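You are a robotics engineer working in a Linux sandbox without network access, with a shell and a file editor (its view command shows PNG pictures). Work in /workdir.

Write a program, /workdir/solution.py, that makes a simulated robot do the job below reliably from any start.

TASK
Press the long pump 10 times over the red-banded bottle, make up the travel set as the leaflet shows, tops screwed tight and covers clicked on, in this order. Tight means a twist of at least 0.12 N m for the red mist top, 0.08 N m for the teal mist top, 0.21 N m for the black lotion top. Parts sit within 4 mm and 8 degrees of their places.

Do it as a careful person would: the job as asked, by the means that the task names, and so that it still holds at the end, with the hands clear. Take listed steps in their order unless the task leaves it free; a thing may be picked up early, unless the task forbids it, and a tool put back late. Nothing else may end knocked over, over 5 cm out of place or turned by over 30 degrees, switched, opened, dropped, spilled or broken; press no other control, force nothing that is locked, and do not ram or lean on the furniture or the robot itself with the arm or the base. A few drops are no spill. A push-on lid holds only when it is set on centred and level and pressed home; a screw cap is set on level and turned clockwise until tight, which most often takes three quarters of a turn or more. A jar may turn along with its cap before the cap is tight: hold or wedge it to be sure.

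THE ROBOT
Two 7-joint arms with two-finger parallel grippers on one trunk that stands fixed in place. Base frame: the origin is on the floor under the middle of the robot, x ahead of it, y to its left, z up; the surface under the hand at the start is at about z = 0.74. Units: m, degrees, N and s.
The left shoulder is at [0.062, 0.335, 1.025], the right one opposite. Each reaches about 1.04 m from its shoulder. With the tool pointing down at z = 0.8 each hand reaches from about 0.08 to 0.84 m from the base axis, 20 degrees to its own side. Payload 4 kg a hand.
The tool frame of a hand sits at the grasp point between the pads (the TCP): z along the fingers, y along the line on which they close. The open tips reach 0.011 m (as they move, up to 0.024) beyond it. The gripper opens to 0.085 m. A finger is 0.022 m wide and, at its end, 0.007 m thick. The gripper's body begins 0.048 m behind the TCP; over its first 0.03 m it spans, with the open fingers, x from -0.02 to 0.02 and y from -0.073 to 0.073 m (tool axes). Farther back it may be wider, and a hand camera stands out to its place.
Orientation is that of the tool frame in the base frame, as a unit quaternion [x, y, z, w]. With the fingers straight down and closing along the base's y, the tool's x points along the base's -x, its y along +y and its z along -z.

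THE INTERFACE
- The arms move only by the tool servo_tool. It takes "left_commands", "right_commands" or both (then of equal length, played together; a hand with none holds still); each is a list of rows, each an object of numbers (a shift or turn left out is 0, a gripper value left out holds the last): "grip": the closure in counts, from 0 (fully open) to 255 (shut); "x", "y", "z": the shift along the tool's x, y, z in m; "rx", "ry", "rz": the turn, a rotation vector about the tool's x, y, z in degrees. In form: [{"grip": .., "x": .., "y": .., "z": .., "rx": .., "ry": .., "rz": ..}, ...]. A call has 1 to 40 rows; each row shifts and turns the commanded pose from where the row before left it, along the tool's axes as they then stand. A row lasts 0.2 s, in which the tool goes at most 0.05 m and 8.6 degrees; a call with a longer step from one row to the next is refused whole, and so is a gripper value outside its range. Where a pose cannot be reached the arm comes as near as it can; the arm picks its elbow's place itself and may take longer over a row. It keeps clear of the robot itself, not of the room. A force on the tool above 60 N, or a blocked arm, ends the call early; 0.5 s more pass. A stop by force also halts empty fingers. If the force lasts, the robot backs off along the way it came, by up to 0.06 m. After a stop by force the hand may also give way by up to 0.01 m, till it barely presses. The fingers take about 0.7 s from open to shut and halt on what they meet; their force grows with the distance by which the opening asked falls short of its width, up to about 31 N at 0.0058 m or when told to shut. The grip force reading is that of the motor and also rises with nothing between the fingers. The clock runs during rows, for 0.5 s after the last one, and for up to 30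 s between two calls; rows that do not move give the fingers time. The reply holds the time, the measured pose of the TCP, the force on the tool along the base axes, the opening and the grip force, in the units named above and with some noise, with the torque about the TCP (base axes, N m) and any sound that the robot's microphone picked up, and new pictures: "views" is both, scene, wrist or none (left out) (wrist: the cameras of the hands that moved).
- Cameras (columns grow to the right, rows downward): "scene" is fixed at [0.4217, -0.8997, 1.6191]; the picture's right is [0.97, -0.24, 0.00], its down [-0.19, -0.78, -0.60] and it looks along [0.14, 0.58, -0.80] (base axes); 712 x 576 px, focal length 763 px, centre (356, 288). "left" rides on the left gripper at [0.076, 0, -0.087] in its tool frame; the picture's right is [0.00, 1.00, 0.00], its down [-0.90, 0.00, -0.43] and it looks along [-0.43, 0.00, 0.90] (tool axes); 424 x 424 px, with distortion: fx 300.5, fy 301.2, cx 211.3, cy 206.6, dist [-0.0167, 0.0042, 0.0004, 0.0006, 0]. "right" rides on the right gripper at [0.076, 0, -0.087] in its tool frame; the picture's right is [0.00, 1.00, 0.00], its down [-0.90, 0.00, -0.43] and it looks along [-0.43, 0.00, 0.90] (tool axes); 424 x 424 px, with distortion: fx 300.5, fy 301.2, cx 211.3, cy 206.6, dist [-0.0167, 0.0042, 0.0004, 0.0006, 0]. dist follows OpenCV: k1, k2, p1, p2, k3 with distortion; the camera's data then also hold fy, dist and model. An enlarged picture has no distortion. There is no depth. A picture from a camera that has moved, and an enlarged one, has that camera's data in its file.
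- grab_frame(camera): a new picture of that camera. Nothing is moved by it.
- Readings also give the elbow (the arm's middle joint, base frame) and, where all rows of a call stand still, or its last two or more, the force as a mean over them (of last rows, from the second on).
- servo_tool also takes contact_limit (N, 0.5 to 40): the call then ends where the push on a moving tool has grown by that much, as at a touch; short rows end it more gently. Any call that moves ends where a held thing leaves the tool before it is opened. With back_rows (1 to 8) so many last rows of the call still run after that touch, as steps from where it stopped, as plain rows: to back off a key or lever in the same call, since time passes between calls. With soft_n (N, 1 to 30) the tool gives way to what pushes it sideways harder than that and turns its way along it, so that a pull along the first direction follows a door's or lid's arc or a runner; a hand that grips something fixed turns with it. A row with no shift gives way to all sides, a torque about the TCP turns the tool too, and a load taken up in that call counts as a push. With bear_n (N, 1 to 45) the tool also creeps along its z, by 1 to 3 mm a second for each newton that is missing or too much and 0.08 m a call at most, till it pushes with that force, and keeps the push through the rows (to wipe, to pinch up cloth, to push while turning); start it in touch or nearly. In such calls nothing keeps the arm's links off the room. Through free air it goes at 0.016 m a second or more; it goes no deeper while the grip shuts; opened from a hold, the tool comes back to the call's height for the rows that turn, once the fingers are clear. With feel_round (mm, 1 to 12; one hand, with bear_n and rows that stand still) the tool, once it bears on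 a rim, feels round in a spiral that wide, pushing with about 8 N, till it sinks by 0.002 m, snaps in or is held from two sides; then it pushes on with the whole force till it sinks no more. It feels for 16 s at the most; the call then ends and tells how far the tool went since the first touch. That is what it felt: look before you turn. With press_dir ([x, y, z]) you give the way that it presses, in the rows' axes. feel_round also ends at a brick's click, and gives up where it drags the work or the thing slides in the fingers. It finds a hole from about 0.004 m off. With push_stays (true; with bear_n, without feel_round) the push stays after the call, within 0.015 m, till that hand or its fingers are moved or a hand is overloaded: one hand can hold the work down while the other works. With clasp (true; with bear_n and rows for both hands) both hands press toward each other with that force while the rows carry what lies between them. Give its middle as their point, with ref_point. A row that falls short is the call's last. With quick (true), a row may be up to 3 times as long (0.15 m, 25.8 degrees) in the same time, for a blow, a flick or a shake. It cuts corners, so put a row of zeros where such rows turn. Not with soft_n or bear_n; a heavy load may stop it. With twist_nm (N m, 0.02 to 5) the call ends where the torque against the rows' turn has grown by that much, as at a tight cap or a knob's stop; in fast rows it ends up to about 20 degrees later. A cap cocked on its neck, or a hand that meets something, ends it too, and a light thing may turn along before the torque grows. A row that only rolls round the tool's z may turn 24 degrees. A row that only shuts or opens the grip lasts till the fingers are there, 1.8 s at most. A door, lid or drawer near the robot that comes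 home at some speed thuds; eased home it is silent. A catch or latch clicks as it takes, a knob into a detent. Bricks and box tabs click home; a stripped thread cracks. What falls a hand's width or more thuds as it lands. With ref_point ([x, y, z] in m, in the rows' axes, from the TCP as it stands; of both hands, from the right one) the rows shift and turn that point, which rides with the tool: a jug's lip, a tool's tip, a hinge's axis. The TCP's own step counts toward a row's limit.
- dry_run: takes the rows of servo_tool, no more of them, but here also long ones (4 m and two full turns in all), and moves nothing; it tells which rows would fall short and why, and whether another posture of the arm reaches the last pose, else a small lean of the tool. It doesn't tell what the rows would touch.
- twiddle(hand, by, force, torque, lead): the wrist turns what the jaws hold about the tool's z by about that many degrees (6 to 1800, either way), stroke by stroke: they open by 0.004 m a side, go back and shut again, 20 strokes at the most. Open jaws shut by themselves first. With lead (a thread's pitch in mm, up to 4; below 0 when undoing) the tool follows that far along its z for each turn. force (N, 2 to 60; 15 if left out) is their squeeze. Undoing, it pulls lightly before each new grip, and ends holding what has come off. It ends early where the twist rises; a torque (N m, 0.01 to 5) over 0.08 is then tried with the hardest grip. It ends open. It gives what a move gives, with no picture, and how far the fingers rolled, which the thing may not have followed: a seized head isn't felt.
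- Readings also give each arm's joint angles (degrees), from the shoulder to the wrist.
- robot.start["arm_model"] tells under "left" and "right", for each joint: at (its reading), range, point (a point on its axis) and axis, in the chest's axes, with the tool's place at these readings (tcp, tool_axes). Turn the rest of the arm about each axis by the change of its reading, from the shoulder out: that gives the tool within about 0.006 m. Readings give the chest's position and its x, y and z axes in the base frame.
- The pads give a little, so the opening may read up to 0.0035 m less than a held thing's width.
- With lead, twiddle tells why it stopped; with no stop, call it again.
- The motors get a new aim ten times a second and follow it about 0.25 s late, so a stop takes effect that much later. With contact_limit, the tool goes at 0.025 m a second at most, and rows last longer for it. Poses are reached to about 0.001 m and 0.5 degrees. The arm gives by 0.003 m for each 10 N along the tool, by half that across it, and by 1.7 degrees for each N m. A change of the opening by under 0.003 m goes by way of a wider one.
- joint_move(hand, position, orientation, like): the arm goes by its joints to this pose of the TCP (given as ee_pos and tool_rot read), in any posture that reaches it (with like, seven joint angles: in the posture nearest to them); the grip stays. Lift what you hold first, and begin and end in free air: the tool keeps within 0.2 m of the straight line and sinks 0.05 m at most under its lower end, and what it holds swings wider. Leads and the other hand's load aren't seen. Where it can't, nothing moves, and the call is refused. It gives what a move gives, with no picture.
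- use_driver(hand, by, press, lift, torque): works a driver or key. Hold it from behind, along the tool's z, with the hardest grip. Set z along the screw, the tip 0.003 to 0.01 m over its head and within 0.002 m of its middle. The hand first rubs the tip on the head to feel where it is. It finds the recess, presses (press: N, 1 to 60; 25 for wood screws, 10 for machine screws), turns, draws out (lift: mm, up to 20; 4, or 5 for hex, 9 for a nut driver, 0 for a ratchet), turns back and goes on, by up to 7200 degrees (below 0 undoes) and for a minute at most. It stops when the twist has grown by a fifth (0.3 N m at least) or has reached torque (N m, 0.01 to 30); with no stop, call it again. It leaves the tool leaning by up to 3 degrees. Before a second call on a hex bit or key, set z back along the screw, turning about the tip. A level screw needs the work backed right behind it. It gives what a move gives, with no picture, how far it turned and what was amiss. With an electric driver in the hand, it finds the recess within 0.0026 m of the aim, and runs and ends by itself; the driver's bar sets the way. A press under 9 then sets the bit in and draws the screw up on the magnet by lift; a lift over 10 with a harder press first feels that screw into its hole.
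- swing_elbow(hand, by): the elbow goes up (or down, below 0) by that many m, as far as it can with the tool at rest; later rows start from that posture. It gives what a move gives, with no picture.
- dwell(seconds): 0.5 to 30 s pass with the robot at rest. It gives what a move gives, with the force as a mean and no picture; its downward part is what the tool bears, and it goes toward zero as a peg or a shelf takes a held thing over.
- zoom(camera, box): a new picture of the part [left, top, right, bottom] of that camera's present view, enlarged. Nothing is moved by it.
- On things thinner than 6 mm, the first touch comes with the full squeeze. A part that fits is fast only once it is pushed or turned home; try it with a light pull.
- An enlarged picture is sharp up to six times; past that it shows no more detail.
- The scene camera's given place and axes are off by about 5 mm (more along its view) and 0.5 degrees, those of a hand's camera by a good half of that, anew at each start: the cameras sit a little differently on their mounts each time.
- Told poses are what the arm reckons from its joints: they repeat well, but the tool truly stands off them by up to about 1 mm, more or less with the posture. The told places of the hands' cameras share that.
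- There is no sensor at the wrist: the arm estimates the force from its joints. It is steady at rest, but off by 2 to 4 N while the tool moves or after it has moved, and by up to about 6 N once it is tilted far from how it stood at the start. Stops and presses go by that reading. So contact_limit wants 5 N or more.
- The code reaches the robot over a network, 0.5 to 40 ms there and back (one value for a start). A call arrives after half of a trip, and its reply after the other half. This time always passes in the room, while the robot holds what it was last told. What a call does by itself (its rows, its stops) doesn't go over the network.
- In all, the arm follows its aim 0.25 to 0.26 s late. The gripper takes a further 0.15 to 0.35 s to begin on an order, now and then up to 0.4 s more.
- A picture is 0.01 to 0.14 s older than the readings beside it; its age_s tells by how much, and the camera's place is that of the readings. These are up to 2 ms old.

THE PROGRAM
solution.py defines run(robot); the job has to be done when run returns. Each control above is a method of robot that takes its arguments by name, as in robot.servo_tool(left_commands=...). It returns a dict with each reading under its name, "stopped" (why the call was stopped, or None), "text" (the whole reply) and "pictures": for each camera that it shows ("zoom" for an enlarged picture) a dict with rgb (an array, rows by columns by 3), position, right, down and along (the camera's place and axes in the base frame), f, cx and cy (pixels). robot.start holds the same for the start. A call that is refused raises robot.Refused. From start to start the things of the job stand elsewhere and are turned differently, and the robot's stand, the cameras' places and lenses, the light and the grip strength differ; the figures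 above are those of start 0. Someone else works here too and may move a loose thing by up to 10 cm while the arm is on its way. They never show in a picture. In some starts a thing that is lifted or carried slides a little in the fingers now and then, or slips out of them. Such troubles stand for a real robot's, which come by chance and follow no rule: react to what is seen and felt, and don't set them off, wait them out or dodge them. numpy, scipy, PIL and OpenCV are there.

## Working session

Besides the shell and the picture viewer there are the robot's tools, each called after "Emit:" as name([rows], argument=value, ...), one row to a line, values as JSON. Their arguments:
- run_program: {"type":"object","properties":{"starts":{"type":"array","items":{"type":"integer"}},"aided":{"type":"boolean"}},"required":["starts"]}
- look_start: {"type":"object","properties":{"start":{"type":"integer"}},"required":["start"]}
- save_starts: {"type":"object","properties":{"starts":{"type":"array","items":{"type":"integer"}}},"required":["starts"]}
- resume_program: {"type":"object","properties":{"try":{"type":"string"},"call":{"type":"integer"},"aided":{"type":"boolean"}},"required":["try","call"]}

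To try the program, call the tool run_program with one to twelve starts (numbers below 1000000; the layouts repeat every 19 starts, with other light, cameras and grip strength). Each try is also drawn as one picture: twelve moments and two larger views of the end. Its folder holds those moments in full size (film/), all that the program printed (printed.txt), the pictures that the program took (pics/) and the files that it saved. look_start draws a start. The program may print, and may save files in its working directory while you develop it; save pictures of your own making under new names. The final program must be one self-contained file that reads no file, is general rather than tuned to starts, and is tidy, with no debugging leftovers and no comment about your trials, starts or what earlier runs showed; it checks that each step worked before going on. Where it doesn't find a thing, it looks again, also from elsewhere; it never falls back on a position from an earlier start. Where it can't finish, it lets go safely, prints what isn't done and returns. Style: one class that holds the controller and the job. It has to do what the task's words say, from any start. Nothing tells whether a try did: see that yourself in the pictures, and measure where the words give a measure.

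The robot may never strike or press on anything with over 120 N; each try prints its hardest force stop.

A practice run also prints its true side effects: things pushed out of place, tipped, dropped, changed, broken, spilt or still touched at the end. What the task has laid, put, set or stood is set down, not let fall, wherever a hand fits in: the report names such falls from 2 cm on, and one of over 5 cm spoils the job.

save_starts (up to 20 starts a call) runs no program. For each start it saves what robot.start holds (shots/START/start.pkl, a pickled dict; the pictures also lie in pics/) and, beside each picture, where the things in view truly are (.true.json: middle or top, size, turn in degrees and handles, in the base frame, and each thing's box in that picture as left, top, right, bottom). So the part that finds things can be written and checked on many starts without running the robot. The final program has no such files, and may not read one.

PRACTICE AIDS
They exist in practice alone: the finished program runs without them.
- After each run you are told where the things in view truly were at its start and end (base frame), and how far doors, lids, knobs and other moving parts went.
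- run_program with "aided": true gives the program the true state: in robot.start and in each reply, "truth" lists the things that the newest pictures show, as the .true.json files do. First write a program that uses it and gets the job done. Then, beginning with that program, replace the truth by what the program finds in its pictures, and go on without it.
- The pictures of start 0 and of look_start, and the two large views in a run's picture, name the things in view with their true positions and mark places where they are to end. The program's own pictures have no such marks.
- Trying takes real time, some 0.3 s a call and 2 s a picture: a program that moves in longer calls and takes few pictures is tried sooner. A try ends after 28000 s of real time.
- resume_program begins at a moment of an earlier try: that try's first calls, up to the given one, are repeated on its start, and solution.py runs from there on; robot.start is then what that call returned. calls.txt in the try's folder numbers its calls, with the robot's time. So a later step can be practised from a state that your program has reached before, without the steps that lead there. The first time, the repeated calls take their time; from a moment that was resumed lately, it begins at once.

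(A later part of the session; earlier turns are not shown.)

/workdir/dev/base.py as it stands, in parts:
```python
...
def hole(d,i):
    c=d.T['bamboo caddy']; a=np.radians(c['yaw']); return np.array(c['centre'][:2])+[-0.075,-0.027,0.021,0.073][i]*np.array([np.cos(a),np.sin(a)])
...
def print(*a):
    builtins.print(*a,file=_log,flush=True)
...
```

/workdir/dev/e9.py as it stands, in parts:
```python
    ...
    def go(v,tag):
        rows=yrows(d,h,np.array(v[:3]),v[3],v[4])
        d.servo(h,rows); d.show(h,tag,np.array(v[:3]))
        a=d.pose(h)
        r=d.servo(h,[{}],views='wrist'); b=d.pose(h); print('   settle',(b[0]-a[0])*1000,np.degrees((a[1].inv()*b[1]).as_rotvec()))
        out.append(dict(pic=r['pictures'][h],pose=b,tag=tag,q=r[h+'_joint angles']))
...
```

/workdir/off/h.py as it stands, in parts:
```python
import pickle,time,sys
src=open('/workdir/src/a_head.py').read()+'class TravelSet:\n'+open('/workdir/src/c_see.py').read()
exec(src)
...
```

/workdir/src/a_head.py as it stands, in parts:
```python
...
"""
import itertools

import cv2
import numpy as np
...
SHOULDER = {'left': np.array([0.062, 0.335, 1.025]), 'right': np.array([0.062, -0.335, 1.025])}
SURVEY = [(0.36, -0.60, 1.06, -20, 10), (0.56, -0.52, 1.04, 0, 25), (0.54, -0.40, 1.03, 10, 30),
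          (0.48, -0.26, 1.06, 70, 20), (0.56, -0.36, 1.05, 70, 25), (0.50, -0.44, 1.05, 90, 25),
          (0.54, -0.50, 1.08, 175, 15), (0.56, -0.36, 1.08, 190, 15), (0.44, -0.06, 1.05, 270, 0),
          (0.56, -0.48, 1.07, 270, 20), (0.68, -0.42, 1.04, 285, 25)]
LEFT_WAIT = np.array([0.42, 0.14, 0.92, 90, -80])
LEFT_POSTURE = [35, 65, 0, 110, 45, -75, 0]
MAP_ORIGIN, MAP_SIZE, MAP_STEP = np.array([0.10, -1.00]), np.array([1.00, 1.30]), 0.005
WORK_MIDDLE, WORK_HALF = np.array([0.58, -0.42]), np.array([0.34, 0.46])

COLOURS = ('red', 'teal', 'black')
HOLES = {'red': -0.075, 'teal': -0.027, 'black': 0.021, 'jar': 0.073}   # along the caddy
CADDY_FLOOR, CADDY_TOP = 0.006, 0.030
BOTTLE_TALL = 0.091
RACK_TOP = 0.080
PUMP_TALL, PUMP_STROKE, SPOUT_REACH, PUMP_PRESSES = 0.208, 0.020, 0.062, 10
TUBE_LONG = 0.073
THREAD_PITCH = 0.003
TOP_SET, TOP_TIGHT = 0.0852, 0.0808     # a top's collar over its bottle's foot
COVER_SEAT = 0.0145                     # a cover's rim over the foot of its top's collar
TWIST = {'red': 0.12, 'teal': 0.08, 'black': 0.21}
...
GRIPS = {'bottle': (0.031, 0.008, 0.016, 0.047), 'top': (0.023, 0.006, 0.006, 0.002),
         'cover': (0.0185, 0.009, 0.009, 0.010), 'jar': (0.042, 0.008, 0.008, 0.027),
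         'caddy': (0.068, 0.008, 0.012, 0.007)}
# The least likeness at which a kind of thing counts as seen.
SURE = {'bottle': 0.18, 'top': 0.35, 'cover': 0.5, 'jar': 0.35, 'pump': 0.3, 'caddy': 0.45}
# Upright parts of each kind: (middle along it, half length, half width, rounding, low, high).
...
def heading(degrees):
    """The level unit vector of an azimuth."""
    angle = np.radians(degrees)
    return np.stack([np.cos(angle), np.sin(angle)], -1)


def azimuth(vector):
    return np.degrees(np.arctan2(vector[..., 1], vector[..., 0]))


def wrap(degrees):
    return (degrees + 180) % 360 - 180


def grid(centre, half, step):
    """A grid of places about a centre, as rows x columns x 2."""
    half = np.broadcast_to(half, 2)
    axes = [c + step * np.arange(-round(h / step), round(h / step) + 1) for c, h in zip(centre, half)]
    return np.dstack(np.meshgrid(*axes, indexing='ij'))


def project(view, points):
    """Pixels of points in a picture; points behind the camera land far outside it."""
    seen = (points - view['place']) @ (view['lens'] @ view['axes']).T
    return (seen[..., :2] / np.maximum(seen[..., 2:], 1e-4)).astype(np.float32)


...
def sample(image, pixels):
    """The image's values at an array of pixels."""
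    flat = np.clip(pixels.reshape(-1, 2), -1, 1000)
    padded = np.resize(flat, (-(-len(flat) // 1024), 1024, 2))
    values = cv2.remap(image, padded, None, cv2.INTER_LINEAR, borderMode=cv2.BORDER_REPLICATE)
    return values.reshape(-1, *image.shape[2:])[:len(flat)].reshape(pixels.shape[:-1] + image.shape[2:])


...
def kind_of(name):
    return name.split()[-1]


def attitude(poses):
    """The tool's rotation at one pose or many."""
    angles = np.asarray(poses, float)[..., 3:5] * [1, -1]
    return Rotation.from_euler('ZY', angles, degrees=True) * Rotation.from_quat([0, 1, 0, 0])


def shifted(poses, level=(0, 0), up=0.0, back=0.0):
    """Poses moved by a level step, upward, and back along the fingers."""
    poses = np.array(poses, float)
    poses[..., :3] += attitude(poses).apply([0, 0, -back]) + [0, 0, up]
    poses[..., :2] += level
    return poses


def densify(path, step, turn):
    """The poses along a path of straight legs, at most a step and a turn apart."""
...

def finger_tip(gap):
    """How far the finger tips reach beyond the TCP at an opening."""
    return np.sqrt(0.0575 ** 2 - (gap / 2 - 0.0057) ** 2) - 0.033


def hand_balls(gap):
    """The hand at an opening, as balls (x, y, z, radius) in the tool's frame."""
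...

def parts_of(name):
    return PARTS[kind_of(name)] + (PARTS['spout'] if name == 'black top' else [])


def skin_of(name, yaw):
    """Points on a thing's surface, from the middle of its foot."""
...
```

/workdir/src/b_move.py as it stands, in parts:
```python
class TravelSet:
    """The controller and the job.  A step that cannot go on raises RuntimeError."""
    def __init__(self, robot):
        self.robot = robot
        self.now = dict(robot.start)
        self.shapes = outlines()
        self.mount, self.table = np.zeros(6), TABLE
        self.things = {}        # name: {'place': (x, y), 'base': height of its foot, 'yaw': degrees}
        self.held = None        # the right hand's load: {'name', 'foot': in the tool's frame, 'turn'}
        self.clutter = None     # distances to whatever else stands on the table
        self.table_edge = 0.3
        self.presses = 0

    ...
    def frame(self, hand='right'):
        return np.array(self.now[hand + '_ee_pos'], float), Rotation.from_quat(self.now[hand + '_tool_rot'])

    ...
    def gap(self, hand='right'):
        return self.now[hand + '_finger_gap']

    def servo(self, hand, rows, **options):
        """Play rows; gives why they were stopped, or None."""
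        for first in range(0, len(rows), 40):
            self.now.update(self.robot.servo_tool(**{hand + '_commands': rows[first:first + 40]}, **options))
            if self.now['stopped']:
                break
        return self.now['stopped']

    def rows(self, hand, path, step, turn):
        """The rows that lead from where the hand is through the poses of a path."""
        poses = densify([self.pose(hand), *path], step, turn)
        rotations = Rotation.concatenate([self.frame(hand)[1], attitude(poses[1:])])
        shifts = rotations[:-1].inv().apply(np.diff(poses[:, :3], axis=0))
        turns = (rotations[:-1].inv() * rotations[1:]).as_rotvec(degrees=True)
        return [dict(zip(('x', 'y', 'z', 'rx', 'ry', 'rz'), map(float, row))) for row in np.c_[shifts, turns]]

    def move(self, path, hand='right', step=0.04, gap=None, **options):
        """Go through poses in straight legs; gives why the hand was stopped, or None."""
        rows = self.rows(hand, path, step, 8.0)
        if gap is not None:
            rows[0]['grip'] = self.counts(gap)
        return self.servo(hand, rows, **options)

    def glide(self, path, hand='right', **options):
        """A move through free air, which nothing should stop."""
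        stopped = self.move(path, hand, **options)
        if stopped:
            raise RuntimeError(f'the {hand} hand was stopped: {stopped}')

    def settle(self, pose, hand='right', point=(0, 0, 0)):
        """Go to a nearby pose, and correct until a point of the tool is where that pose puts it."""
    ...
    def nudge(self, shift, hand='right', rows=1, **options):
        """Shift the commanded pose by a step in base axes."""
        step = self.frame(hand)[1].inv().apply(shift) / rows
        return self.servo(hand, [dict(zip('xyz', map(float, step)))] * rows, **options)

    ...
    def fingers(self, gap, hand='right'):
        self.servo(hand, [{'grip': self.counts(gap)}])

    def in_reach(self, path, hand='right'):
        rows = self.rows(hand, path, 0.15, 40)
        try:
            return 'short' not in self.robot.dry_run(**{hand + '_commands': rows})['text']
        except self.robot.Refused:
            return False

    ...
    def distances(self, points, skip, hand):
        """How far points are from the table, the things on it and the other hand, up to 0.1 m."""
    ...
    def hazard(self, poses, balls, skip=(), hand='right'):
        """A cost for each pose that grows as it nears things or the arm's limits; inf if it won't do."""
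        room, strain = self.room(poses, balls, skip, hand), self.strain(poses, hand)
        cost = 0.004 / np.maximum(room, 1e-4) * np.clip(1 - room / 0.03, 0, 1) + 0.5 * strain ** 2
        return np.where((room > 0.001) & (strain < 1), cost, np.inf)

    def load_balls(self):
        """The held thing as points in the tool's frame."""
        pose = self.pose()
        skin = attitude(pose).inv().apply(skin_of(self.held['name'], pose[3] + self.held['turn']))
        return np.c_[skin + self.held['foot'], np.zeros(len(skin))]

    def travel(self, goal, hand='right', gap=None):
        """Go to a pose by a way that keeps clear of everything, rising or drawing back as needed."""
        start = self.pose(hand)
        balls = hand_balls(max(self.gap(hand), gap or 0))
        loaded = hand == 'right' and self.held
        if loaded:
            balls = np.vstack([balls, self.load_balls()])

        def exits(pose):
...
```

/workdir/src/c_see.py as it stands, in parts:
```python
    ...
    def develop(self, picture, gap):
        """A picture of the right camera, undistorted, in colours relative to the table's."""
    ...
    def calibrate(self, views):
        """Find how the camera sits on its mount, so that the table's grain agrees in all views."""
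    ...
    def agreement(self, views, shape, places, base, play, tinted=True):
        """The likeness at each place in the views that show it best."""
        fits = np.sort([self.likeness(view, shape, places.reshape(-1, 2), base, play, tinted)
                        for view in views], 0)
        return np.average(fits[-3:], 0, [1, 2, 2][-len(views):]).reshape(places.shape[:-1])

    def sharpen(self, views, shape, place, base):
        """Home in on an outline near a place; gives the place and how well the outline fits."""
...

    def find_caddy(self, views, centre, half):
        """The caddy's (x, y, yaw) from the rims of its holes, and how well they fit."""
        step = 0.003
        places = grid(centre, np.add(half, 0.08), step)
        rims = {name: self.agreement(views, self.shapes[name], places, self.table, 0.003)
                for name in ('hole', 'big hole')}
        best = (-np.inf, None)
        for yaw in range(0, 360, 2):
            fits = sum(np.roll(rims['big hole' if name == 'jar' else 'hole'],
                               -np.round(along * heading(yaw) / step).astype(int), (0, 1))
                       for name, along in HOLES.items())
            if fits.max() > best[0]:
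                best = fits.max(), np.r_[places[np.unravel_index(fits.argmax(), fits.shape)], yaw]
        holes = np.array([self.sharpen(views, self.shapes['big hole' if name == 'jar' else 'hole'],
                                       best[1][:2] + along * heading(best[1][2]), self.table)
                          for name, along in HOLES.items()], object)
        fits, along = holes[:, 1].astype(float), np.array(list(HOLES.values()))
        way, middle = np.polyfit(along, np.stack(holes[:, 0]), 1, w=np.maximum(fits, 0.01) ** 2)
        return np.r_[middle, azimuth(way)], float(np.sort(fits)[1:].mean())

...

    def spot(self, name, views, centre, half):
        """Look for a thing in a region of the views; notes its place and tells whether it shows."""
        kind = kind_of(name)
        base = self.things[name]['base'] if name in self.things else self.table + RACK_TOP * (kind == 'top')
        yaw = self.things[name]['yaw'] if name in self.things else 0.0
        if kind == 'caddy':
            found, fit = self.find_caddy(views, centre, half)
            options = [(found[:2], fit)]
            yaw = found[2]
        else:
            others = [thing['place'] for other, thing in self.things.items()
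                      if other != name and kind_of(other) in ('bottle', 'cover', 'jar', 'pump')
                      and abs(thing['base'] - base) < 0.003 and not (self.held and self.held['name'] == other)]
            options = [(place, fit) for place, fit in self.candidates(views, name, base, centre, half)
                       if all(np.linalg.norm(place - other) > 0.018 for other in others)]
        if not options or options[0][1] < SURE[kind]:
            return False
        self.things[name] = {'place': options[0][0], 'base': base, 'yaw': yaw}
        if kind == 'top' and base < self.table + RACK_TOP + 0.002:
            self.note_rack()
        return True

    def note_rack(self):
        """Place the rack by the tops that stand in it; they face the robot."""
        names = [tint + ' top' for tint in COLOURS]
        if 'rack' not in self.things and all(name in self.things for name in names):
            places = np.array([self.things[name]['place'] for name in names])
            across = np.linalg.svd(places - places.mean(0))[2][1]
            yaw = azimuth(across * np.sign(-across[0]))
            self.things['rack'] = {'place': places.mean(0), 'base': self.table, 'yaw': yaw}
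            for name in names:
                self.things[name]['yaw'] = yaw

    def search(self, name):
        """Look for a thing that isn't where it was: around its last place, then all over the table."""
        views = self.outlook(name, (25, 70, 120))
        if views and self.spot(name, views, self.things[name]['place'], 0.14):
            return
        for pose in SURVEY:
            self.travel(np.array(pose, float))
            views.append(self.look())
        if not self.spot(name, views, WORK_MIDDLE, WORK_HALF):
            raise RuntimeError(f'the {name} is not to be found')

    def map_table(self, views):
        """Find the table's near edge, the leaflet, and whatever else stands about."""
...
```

```bash
cd /workdir && python3 - <<'E'
import re
h=open('src/a_head.py').read()
h=h.replace("LEFT_WAIT = np.array([0.42, 0.14, 0.92, 90, -80])\nLEFT_POSTURE = [35, 65, 0, 110, 45, -75, 0]","LEFT_WAIT = np.array([0.43, 0.02, 0.99, 90, -80])\nLEFT_POSTURE = [20, 48, 22, 124, 84, -95, -11]")
h=h.replace("'jar': (0.042, 0.008, 0.008, 0.027)","'jar': (0.042, 0.008, 0.008, 0.028)")
h=h.replace("COLOURS = ('red', 'teal', 'black')\n","COLOURS = ('red', 'teal', 'black')\nTHINGS = ['pump', 'red bottle', 'teal bottle', 'black bottle', 'jar', 'red cover', 'teal cover',\n          'red top', 'teal top', 'black top', 'caddy']\n")
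open('src/a_head.py','w').write(h)

m=open('src/b_move.py').read()
m=m.replace("""        self.held = None        # the right hand's load: {'name', 'foot': in the tool's frame, 'turn'}
""","""        self.held = None        # the right hand's load: {'name', 'foot': in the tool's frame, 'turn', 'pitch'}
        self.placed = []        # the things that are in the set
        self.way = None         # the heading from which the left hand reaches the caddy
""")
old=m[m.index("    def travel(self, goal"):]
new='''    def route(self, goal, hand, gap):
        """A way to a pose that keeps clear of everything, rising or drawing back as needed, or None."""
        start = self.pose(hand)
        balls = hand_balls(max(self.gap(hand), gap or 0))
        if hand == 'right' and self.held:
            balls = np.vstack([balls, self.load_balls()])

        def exits(pose):
            inward = SHOULDER[hand][:2] - pose[:2]
            aside = [(0, 0), -0.07 * heading(pose[3]) * np.sign(pose[4] + 1), 0.12 * inward / np.linalg.norm(inward)]
            ways = [shifted(pose, level, up) for level in aside for up in (0, 0.04, 0.08, 0.13, 0.19)]
            return [(way, toll(pose, way)) for way in ways]

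        def toll(a, b):
            poses = densify([a, b], 0.012, 6)[1:]
            leaving = np.linalg.norm(poses[:, :3] - start[:3], axis=1) < 0.01
            costs = np.where(leaving & (np.abs(poses[:, 3:] - start[3:]).max(1) < 3), 0,
                             self.hazard(poses, balls, hand=hand))
            return np.linalg.norm(b[:3] - a[:3]) + 0.1 * costs.sum()

        pairs = [(cost + more, a, b) for (a, cost), (b, more) in itertools.product(exits(start), exits(goal))]
        ways = []
        for ends, a, b in sorted(pairs, key=lambda pair: pair[0] + np.linalg.norm(pair[1][:3] - pair[2][:3])):
            if ends + np.linalg.norm(a[:3] - b[:3]) > (ways[2][0] if len(ways) > 2 else 99):
                break
            ways = sorted(ways + [(ends + toll(a, b), [a, b, goal])], key=lambda way: way[0])
        for cost, path in ways[:8]:
            path = [b for a, b in zip([start] + path, path) if np.abs(b - a).max() > 1e-6] or [goal]
            if np.isfinite(cost) and self.in_reach(path, hand):
                return path
        return None

    def travel(self, goals, hand='right', gap=None):
        """Go to the first of these poses to which there is a clear way; gives which it was."""
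        for index, goal in enumerate(np.reshape(goals, (-1, 5))[:10]):
            path = self.route(goal, hand, gap)
            if path:
                self.glide(path, hand, step=0.025 if self.held else 0.04, gap=gap)
                return index
        raise RuntimeError(f'the {hand} hand has no clear way')
'''
m=m.replace(old,new)
m=m.replace('''            if self.now['stopped']:
                break
        return self.now['stopped']
''','''            if self.now['stopped']:
                break
        if self.held:
            self.track_load()
        return self.now['stopped']

    def track_load(self):
        """Note where the held thing is now; it is an error if it has left the fingers."""
        name = self.held['name']
        if self.gap() < GRIPS[kind_of(name)][0] - 0.008:
            self.held = None
            raise RuntimeError(f'the {name} slipped out of the fingers')
        place, rotation = self.frame()
        foot = place + rotation.apply(self.held['foot'])
        self.things[name] = {'place': foot[:2], 'base': foot[2], 'yaw': self.pose()[3] + self.held['turn']}
''')
open('src/b_move.py','w').write(m)

c=open('src/c_see.py').read()
old=c[c.index("    def find_caddy("):c.index("    def spot(self")]
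new='''    def mark_of(self, slot):
        """The outline that shows at one of the caddy's holes, and the height that it counts from."""
        name = slot if slot == 'jar' else slot + ' bottle'
        if name in self.placed:
            return self.shapes[name], self.table + CADDY_FLOOR
        return self.shapes['big hole' if slot == 'jar' else 'hole'], self.table

    def find_caddy(self, views, centre, half):
        """The caddy's (x, y, yaw) from its holes and what stands in them, and how well they fit."""
        step = 0.003
        places = grid(centre, np.add(half, 0.08), step)
        marks = [self.mark_of(slot) for slot in HOLES]
        along = np.array(list(HOLES.values()))
        maps = [self.agreement(views, shape, places, base, step) for shape, base in marks]
        best = (-np.inf, None)
        for yaw in range(0, 360, 2):
            shifts = np.round(along[:, None] * heading(yaw) / step).astype(int)
            fits = sum(np.roll(fit, -shift, (0, 1)) for fit, shift in zip(maps, shifts))
            if fits.max() > best[0]:
                best = fits.max(), places[np.unravel_index(fits.argmax(), fits.shape)] + along[:, None] * heading(yaw)
        holes, fits = zip(*(self.sharpen(views, shape, hole, base) for hole, (shape, base) in zip(best[1], marks)))
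        way, middle = np.polyfit(along, holes, 1, w=np.maximum(fits, 0.01) ** 2)
        return np.r_[middle, azimuth(way)], float(np.sort(fits)[1:].mean())

    def find_spout(self, views, place):
        """The azimuth of the long pump's spout, and how well it shows."""
        turns = np.arange(0, 360, 0.5)
        along = np.linspace(0.4, 0.92, 7)[:, None, None] * SPOUT_REACH
        height = np.full((len(along), len(turns)), self.table + PUMP_TALL - 0.006)
        fits = 0
        for view in views:
            def brightness(side):
                points = np.dstack([place + along * heading(turns) + side * heading(turns + 90), height])
                return sample(view['image'], project(view, points))[..., 2]
            middle = np.mean([brightness(side) for side in np.linspace(-0.005, 0.005, 5)], 0)
            marks = np.tanh(np.minimum(brightness(0.018), brightness(-0.018)) - middle)
            fits = fits + (marks.mean(0) + marks.min(0)) / 2 / len(views)
        fits = ndimage.gaussian_filter1d(fits, 4, mode='wrap')
        return turns[fits.argmax()], fits.max()

    def look(self):
        """A picture from the right hand at rest."""
        self.servo('right', [{}], views='wrist')
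        return self.develop(self.now['pictures']['right'], self.gap())

    def outlook(self, name, angles):
        """Pictures of a thing from above, for each (turn from outward, pitch) that the arm gets to."""
        thing, views = self.things[name], []
        target = np.r_[thing['place'], self.table + (0.19 if name == 'pump' else 0.04)]
        outward = azimuth(target - SHOULDER['right'])
        for turn, pitch in angles:
            poses, costs = [], []
            for far, more, lean in itertools.product((0.24, 0.28, 0.33, 0.38), (0, -20, 20), (0, -10, 10)):
                pose = np.r_[target, outward + turn + more, pitch + lean]
                pose[:3] -= attitude(pose).apply([0.076 - 0.3 * far, 0, 0.954 * far - 0.087])
                poses.append(pose)
                costs.append(abs(far - 0.27) + abs(more) / 200 + abs(lean) / 100 + 20 * max(0.93 - pose[2], 0))
            costs = costs + self.hazard(poses, hand_balls(0.085))
            try:
                self.travel(best_first(poses, costs)[:3], gap=None if self.held else 0.085)
            except RuntimeError:
                continue
            views.append(self.look())
        return views

'''
c=c.replace(old,new)
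c=c.replace("""        self.things[name] = {'place': options[0][0], 'base': base, 'yaw': yaw}
        if kind == 'top'""","""        self.things[name] = {'place': options[0][0], 'base': base, 'yaw': yaw}
        if kind == 'caddy':
            for part in self.placed:
                self.things[part]['place'] = self.hole(part.split()[0])
        if kind == 'top'""")
c=c.replace("views = self.outlook(name, (25, 70, 120))","views = self.outlook(name, ((40, 20), (90, 10), (160, -10)))")
c=c.replace("            self.travel(np.array(pose, float))","            self.travel(pose)")
c=c.replace("    def note_rack(self):",'''    def hole(self, slot):
        caddy = self.things['caddy']
        return caddy['place'] + HOLES[slot] * heading(caddy['yaw'])

    def note_rack(self):''')
open('src/c_see.py','w').write(c)

h=open('src/a_head.py').read()
h=h.replace('''def finger_tip(gap):''','''def best_first(poses, costs):
    """The poses that will do, in the order of their costs."""
    order = np.argsort(costs)
    return np.asarray(poses)[order[np.isfinite(costs[order])]]


def finger_tip(gap):''')
h=h.replace('''def parts_of(name):''','''def open_gap(name):
    width, spare = GRIPS[kind_of(name)][:2]
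    return width + 2 * spare


def gripping(name, place, base, yaw, pitch):
    """The poses in which the fingers grip a thing that stands at a place."""
    width, _, past, floor = GRIPS[kind_of(name)]
    lean = np.radians(pitch)
    height = base + floor + 0.011 * np.abs(np.sin(lean)) + past * np.cos(lean)
    poses = np.stack(np.broadcast_arrays(place[..., 0], place[..., 1], height, yaw, pitch), -1)
    return shifted(poses, back=finger_tip(width) - past)


def parts_of(name):''')
open('src/a_head.py','w').write(h)
E
cat > src/d_job.py <<'E'
    # ---------------------------------------------------------------- handling

    def grip_costs(self, name, poses, lift=0.03):
        """The hazard of getting the fingers to these grips and away again."""
        balls = hand_balls(open_gap(name))
        ways = [shifted(poses, back=back) for back in (0, 0.025, 0.05, 0.075)] + [shifted(poses, up=lift)]
        return sum(self.hazard(way, balls, [name]) for way in ways)

    def grips(self, name, goal, yaws):
        """The poses to grip a thing in, the best first, given its goal and the hand's yaws there."""
        thing = self.things[name]
        turns = YAWS
        if name in ('caddy', 'black top'):
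            turns = thing['yaw'] + 180 * np.arange(-3, 4)
        poses, costs = [], []
        for pitch in PITCHES:
            here = gripping(name, thing['place'], thing['base'], turns, pitch)
            there = gripping(name, goal['place'], goal['base'], yaws, pitch)
            change = yaws - turns[:, None]
            onward = self.grip_costs(name, there, goal['lift']) + np.abs(change) / 600
            if name == 'caddy':
                onward[np.abs(wrap(change - goal['yaw'] + thing['yaw'])) > 20] = np.inf
            poses.append(here)
            costs.append(self.grip_costs(name, here, LIFTS[kind_of(name)]) + onward.min(1) + abs(pitch) / 30)
        return best_first(np.vstack(poses), np.concatenate(costs))

    def fetch(self, name, goal, yaws=YAWS):
        """Pick a thing up, with a grip that also suits the place where it is to go."""
        if self.held:
            return
        width = GRIPS[kind_of(name)][0]
        poses = self.grips(name, goal, yaws)
        yaw, pitch = poses[self.travel(shifted(poses, back=0.075), gap=open_gap(name)), 3:]
        self.confirm(name, self.look())
        thing = self.things[name]
        pose = gripping(name, thing['place'], thing['base'], yaw, pitch)
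        self.settle(shifted(pose, back=0.06))
        if self.move([pose], step=0.005, contact_limit=7):
            self.glide([shifted(pose, back=0.075)])
            raise RuntimeError(f'the fingers met something on their way to the {name}')
        self.settle(pose)
        self.fingers(0)
        if not width - 0.005 < self.gap() < width + 0.003:
            self.fingers(open_gap(name))
            self.glide([shifted(pose, back=0.075)])
            raise RuntimeError(f'the fingers missed the {name}')
        place, rotation = self.frame()
        foot = rotation.inv().apply(np.r_[thing['place'], thing['base']] - place) * [1, 0, 1]
        self.held = {'name': name, 'foot': foot, 'turn': thing['yaw'] - yaw, 'pitch': pitch}
        self.glide([shifted(pose, up=LIFTS[kind_of(name)])], step=0.015)

    def confirm(self, name, view):
        """See that a thing is still in its place; if not, look for it, and have the step begun anew."""
        if not self.spot(name, [view], self.things[name]['place'], 0.008):
            self.search(name)
            raise RuntimeError(f'the {name} has been moved')

    def carrying(self, place, base, yaw):
        """The poses that have the held thing upright with its foot at a place."""
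        poses = np.stack(np.broadcast_arrays(*place, base, yaw, self.held['pitch']), -1)
        poses[..., :3] -= attitude(poses).apply(self.held['foot'])
        return poses

    def inspect_load(self, view):
        """See how the held thing sits in the fingers."""
        name = self.held['name']
        thing = self.things[name]
        place, fit = self.sharpen([view], self.shapes[name], thing['place'], thing['base'])
        if fit > SURE[kind_of(name)]:
            self.held['foot'] = self.held['foot'] + self.frame()[1].inv().apply(np.r_[place - thing['place'], 0])
            self.track_load()

    def lower(self, place, base, force=6):
        """Lower the held thing until it is borne; gives how far its foot then is over the base."""
        self.move([self.carrying(place, base - 0.005, self.pose()[3])], step=0.004, contact_limit=force)
        return self.things[self.held['name']]['base'] - base

    def release(self, back=0.07):
        name, self.held = self.held['name'], None
        self.fingers(open_gap(name))
        self.glide([shifted(self.pose(), back=back)], step=0.02)

    def goal_yaws(self, goal, yaws):
        """The hand's yaws at which the held thing can go to its goal, the best first."""
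        name = self.held['name']
        costs = self.grip_costs(name, self.carrying(goal['place'], goal['base'], yaws), goal['lift'])
        return best_first(yaws, costs + np.abs(yaws - self.pose()[3]) / 600)

    def set_down(self, goal, yaws=YAWS):
        """Stand the held thing on the table."""
        name = self.held['name']
        poses = self.carrying(goal['place'], goal['base'] + goal['lift'], self.goal_yaws(goal, yaws))
        self.settle(poses[self.travel(poses)], point=self.held['foot'])
        if abs(self.lower(goal['place'], goal['base'])) > 0.004:
            self.glide([shifted(self.pose(), up=0.015)])
            raise RuntimeError(f'the {name} did not come down on the table')
        self.things[name]['base'] = goal['base']
        self.release()

    def sight(self, shape, base, goal, yaws=YAWS):
        """Bring the held thing over its goal, and see both in one picture; gives the goal's true place."""
        yaws = self.goal_yaws(goal, yaws)
        self.travel([self.carrying(goal['place'] + 0.015 * heading(yaw), goal['base'] + goal['lift'], yaw)
                     for yaw in yaws])
        view = self.look()
        self.inspect_load(view)
        place, fit = self.sharpen([view], shape, goal['place'], base)
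        if fit < SURE['mark']:
            self.search('caddy')
            raise RuntimeError('the caddy has been moved')
        return place

    def insert(self, place, rim, base):
        """Lower the held thing past a rim on to its base, feeling for the way in where it catches."""
        name, yaw = self.held['name'], self.pose()[3]
        self.settle(self.carrying(place, self.things[name]['base'], yaw), point=self.held['foot'])
        if self.move([self.carrying(place, rim + 0.006, yaw)], step=0.005, contact_limit=7):
            raise RuntimeError(f'the {name} met something on its way down')
        self.settle(self.carrying(place, rim + 0.006, yaw), point=self.held['foot'])
        left = self.lower(place, base)
        if left > (rim - base) / 2:
            down = self.frame()[1].inv().apply([0, 0, -1])
            self.servo('right', [{}] * 5, bear_n=8, feel_round=4, press_dir=down.tolist())
            left = self.things[name]['base'] - base
        if left > min(0.004, (rim - base) / 2):
            raise RuntimeError(f'the {name} did not go in')

    # ---------------------------------------------------------------- the job

    def survey(self):
        """Look over the whole table and find every thing."""
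        views = []
        for pose in SURVEY:
            self.glide([pose])
            views.append(self.look())
        views = self.calibrate(views)
        for name in THINGS:
            self.spot(name, views, WORK_MIDDLE, WORK_HALF)
        if not set(THINGS) <= set(self.things):
            for pose in SURVEY[::-1]:
                self.glide([np.add(pose, [-0.03, 0.04, 0, 25, 0])])
                views.append(self.look())
            for name in THINGS:
                if name not in self.things and not self.spot(name, views, WORK_MIDDLE, WORK_HALF):
                    raise RuntimeError(f'the {name} is not to be found')
        self.map_table(views)

    def outlet(self):
        """Look at the pump from above; gives the place under its spout."""
        views = self.outlook('pump', ((165, -30), (195, -22)))
        if not (views and self.spot('pump', views, self.things['pump']['place'], 0.008)):
            self.search('pump')
            raise RuntimeError('the pump has been moved')
        pump = self.things['pump']
        pump['yaw'], fit = self.find_spout(views, pump['place'])
        if fit < SURE['spout']:
            raise RuntimeError('the spout of the pump does not show')
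        return pump['place'] + SPOUT_REACH * heading(pump['yaw'])

    def fill(self):
        """Stand the red bottle under the spout and press the pump."""
        name = 'red bottle'
        goal = {'place': self.outlet(), 'base': self.table, 'lift': 0.015}
        if self.held or np.linalg.norm(self.things[name]['place'] - goal['place']) > 0.004:
            self.fetch(name, goal)
            self.set_down(goal)
            self.confirm(name, self.look())
            if np.linalg.norm(self.things[name]['place'] - self.outlet()) > 0.004:
                raise RuntimeError('the red bottle is not under the spout')
        self.press()

    def press(self):
        """Press the pump's head down to its stop with the shut fingers, and let it rise, ten times."""
        head = np.r_[self.things['pump']['place'], self.table + PUMP_TALL]
        poses = np.array([[*head, yaw, pitch] for yaw in YAWS for pitch in (-35, -25, -15, 15, 25, 35)])
        corners = np.c_[0.011 * np.sign(poses[:, 4]), np.zeros(len(poses)), np.full(len(poses), finger_tip(0))]
        poses[:, :3] -= attitude(poses).apply(corners)
        costs = sum(self.hazard(shifted(poses, up=up), hand_balls(0), ['pump']) for up in (0.03, -PUMP_STROKE))
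        poses = best_first(poses, costs + np.abs(poses[:, 4]) / 60 + np.abs(poses[:, 3] - self.pose()[3]) / 300)
        pose = poses[self.travel(shifted(poses, up=0.03), gap=0)]
        depth = 0.036
        while self.presses < PUMP_PRESSES:
            self.settle(shifted(pose, up=0.008))
            self.nudge([0, 0, -0.008 - depth], rows=5)
            sunk = pose[2] - self.pose()[2]
            while self.presses == 0 or sunk < PUMP_STROKE - 0.002:
                self.nudge([0, 0, -0.004])
                depth, before, sunk = depth + 0.004, sunk, pose[2] - self.pose()[2]
                if sunk - before < 0.001 or depth > 0.06:
                    break
            self.nudge([0, 0, 0.008 + depth], rows=5)
            if not PUMP_STROKE - 0.004 < sunk < PUMP_STROKE + 0.006:
                self.glide([shifted(pose, up=0.03)])
                raise RuntimeError('the pump did not go down as it should')
            self.presses += 1
        self.glide([shifted(pose, up=0.03)])

    def holding(self, place, way):
        """The left hand's poses around a bottle in the caddy."""
        place = place - 0.011 * heading(way)
        return np.stack(np.broadcast_arrays(place[..., 0], place[..., 1], self.table + 0.057, way + 180.0, -80), -1)

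    def work_spot(self):
        """Where both hands best get at the caddy: its place and yaw, and the left hand's heading."""
        caddy = self.things['caddy']
        loose = [name for name in THINGS if kind_of(name) in ('bottle', 'cover', 'jar')]
        gone = ['caddy'] + [name for name in loose if kind_of(name) == 'bottle']
        best = (np.inf, None)
        for way, side in itertools.product(range(-92, -35, 8), (-90, 90)):
            yaw = way + side
            places = grid((0.47, -0.26), (0.18, 0.28), 0.02).reshape(-1, 2)
            skin = places[:, None] + np.unique(skin_of('caddy', yaw)[:, :2], axis=0)
            points = np.dstack([skin, np.full(skin.shape[:2], self.table + 0.028)])
            room = self.distances(points.reshape(-1, 3), ['caddy', 'left'], 'right').reshape(len(places), -1).min(1)
            room = np.minimum(room, skin[..., 0].min(1) - self.table_edge - 0.01)
            askew = np.abs(wrap(azimuth(places - SHOULDER['left'][:2]) - way))
            costs = 0.03 / np.maximum(room, 1e-4) + (askew / 30) ** 2 + np.linalg.norm(places - caddy['place'], axis=1)
            for name in loose:
                offset = self.things[name]['place'] - places
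                apart = np.hypot(np.maximum(np.abs(offset @ heading(yaw)) - 0.075, 0), offset @ heading(way))
                near = 0.06 if kind_of(name) == 'bottle' else 0.068
                costs += np.where(apart < near, np.inf, np.maximum(1 - (apart - near) / 0.045, 0) ** 2)
            usable = np.isfinite(costs) & (room > 0.01) & (askew < 30)
            places, costs = places[usable], costs[usable]
            if not len(places):
                continue
            for tint in ('red', 'black'):
                holes = places + HOLES[tint] * heading(yaw)
                for back in (0, 0.06):
                    costs += self.hazard(shifted(self.holding(holes, way), back=back), hand_balls(0.042),
                                         gone + ['right'], 'left')
                for turn in STROKE:
                    costs += self.hazard(gripping('top', holes, self.table + 0.12, way + turn, 0),
                                         hand_balls(0.035), gone + ['left'])
            costs += np.min([self.hazard(gripping('jar', places + HOLES['jar'] * heading(yaw), self.table,
                                                  (yaw + turn) % 360, pitch), hand_balls(0.058), gone + ['left'])
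                             for turn, pitch in ((0, -35), (180, 35))], 0)
            if costs.min() < best[0]:
                best = costs.min(), (places[costs.argmin()], yaw, way)
        if not best[1]:
            raise RuntimeError('there is no free spot for the caddy')
        return best[1]

    def place_caddy(self):
        """Stand the caddy where the left hand can hold the bottles in it."""
        place, yaw, self.way = self.work_spot()
        goal = {'place': place, 'base': self.table, 'yaw': yaw, 'lift': 0.015}
        self.fetch('caddy', goal, yaw + 180 * np.arange(-1, 4))
        self.set_down(goal, wrap(yaw - self.held['turn']) + 360 * np.arange(2))
        self.glide([shifted(self.pose(), up=0.08)])
        self.confirm('caddy', self.look())

    def stow(self, name):
        """Stand a bottle or the jar in its hole."""
        slot = name.split()[0]
        goal = {'place': self.hole(slot), 'base': self.table + CADDY_FLOOR, 'lift': 0.075}
        self.fetch(name, goal)
        place = self.sight(*self.mark_of(slot), goal)
        self.things['caddy']['place'] += place - goal['place']
        self.insert(place, self.table + CADDY_TOP, goal['base'])
        self.things[name]['base'] = goal['base']
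        self.release()
        self.placed.append(name)

    def hold_bottle(self, place):
        """Take hold of a bottle in the caddy with the left hand."""
        pose = self.holding(place, self.way)
        self.travel(shifted(pose, back=0.05), 'left', gap=0.041)
        self.settle(shifted(pose, back=0.035), 'left')
        if self.move([pose], 'left', step=0.005, contact_limit=7):
            raise RuntimeError('the left hand met something on its way to the bottle')
        self.settle(pose, 'left')
        self.fingers(0, 'left')
        if not 0.026 < self.gap('left') < 0.034:
            raise RuntimeError('the left hand missed the bottle')

    def free_bottle(self):
        self.fingers(0.041, 'left')
        self.glide([shifted(self.pose('left'), back=0.055)], 'left', step=0.015)

    def regrip(self, yaw):
        """Let go of a top, and take it again from straight above at another yaw."""
        name = self.held['name']
        top = self.things[name]
        self.release(back=0.045)
        pose = gripping(name, top['place'], top['base'], yaw, 0)
        self.glide([shifted(pose, up=0.045)])
        if self.move([pose], step=0.005, contact_limit=7):
            raise RuntimeError(f'the fingers met something on their way to the {name}')
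        self.settle(pose)
        self.fingers(0)
        place, rotation = self.frame()
        foot = rotation.inv().apply(np.r_[top['place'], top['base']] - place) * [1, 0, 1]
        self.held = {'name': name, 'foot': foot, 'turn': top['yaw'] - yaw, 'pitch': 0}
        self.track_load()

    def wind(self, degrees, lead=0.0, **options):
        """Turn the held top clockwise in strokes; tells whether that was stopped on the way."""
        name, last = self.held['name'], self.way + STROKE[-1]
        while degrees > 2:
            if self.pose()[3] < last + 10:
                self.regrip(self.pose()[3] + 180)
            top, yaw = self.things[name], self.pose()[3]
            stroke = min(degrees, yaw - last)
            turns = np.linspace(0, stroke, int(stroke / 7.5) + 2)[1:]
            path = self.carrying(top['place'], top['base'] - lead * turns / 360, yaw - turns)
            if self.move(list(path), **options):
                return True
            degrees -= stroke
        return False

    def screw(self, tint):
        """Set a top on its bottle and screw it tight, while the left hand holds the bottle."""
        name, bottle = tint + ' top', self.things[tint + ' bottle']
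        goal = {'place': bottle['place'], 'base': bottle['base'] + TOP_SET, 'lift': TUBE_LONG + 0.022}
        yaws = np.array([self.way + STROKE[0]], float)
        self.fetch(name, goal, yaws)
        self.hold_bottle(self.sight(self.shapes[tint + ' bottle'], bottle['base'], goal, yaws))
        bottle['place'] = self.sight(self.shapes[tint + ' bottle'], bottle['base'], goal, yaws)
        self.insert(bottle['place'], bottle['base'] + BOTTLE_TALL, goal['base'])
        self.nudge([0, 0, -0.0015])
        if not self.wind(900, THREAD_PITCH, twist_nm=TWIST[tint] + 0.15):
            raise RuntimeError(f'the {name} does not get tight')
        self.free_bottle()
        self.wind((self.things[name]['yaw'] - self.things['caddy']['yaw']) % 360)
        self.release()
        self.placed.append(name)

    def cover(self, tint):
        """Press a cover on to its top until it clicks."""
        name, top = tint + ' cover', self.things[tint + ' top']
        goal = {'place': top['place'], 'base': top['base'] + COVER_SEAT, 'lift': 0.075}
        self.fetch(name, goal)
        place = self.sight(self.shapes[tint + ' top'], top['base'], goal)
        self.settle(self.carrying(place, top['base'] + 0.046, self.pose()[3]), point=self.held['foot'])
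        self.lower(place, goal['base'])
        for _ in range(8):
            self.nudge([0, 0, -0.003])
            if 'click' in self.now['text']:
                break
        self.release()
        self.placed.append(name)

    def call_left(self):
        """Bring the left hand in, level, to wait beside the work."""
        self.now.update(self.robot.joint_move(hand='left', position=LEFT_WAIT[:3].tolist(), like=LEFT_POSTURE,
                                              orientation=attitude(LEFT_WAIT).as_quat().tolist()))

    def steps(self):
        return ([('looking over the table', self.survey), ('filling the red bottle', self.fill),
                 ('placing the caddy', self.place_caddy)]
                + [(f'the {tint} bottle', partial(self.stow, tint + ' bottle')) for tint in COLOURS]
                + [('bringing the left hand in', self.call_left)]
                + [(f'the {tint} top', partial(self.screw, tint)) for tint in COLOURS]
                + [('taking the left hand away', partial(self.travel, LEFT_WAIT, 'left'))]
                + [(f'the {tint} cover', partial(self.cover, tint)) for tint in COLOURS[:2]]
                + [('the jar', partial(self.stow, 'jar'))])

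    def work(self):
        steps = self.steps()
        for index, (title, step) in enumerate(steps):
            for _ in range(4):
                try:
                    step()
                    break
                except (RuntimeError, self.robot.Refused) as trouble:
                    print(f'{title}: {trouble}')
            else:
                print('Not done:', ', '.join(title for title, _ in steps[index:]))
                return
        self.glide([shifted(self.pose(), up=0.1)])
        print('The travel set is made up.')


def run(robot):
    TravelSet(robot).work()
E
python3 - <<'E'
h=open('/workdir/src/a_head.py').read()
h=h.replace("import itertools\n","import itertools\nfrom functools import partial\n")
h=h.replace("MAP_ORIGIN, MAP_SIZE","YAWS = np.arange(-40.0, 390, 10)\nPITCHES = (0, 10, -10, 20, -20, 30, -30, 40, -40, 50)\nSTROKE = (290, 200, 110)                # the right hand's yaws on a top, from the left hand's heading\nMAP_ORIGIN, MAP_SIZE",1)
h=h.replace("# The least likeness","LIFTS = {'bottle': 0.015, 'top': TUBE_LONG + 0.012, 'cover': 0.02, 'jar': 0.02, 'caddy': 0.015}\n# The least likeness")
h=h.replace("'pump': 0.3, 'caddy': 0.45}","'pump': 0.3, 'caddy': 0.45,\n        'mark': 0.18, 'spout': 0.2}")
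open('/workdir/src/a_head.py','w').write(h)
E
cat > build.sh <<'E'
#!/bin/bash
# build.sh [out] [extra files...]
cd /workdir; out=${1:-solution.py}; shift
{ cat src/a_head.py; echo; echo; cat src/b_move.py; echo; cat src/c_see.py; echo; cat src/d_job.py; for f in "$@"; do echo; echo; cat $f; done; } > $out
python3 -m py_compile $out
E
chmod +x build.sh; ./build.sh off/prog.py; wc off/prog.py
```

```text
 1128  6952 59748 off/prog.py
```

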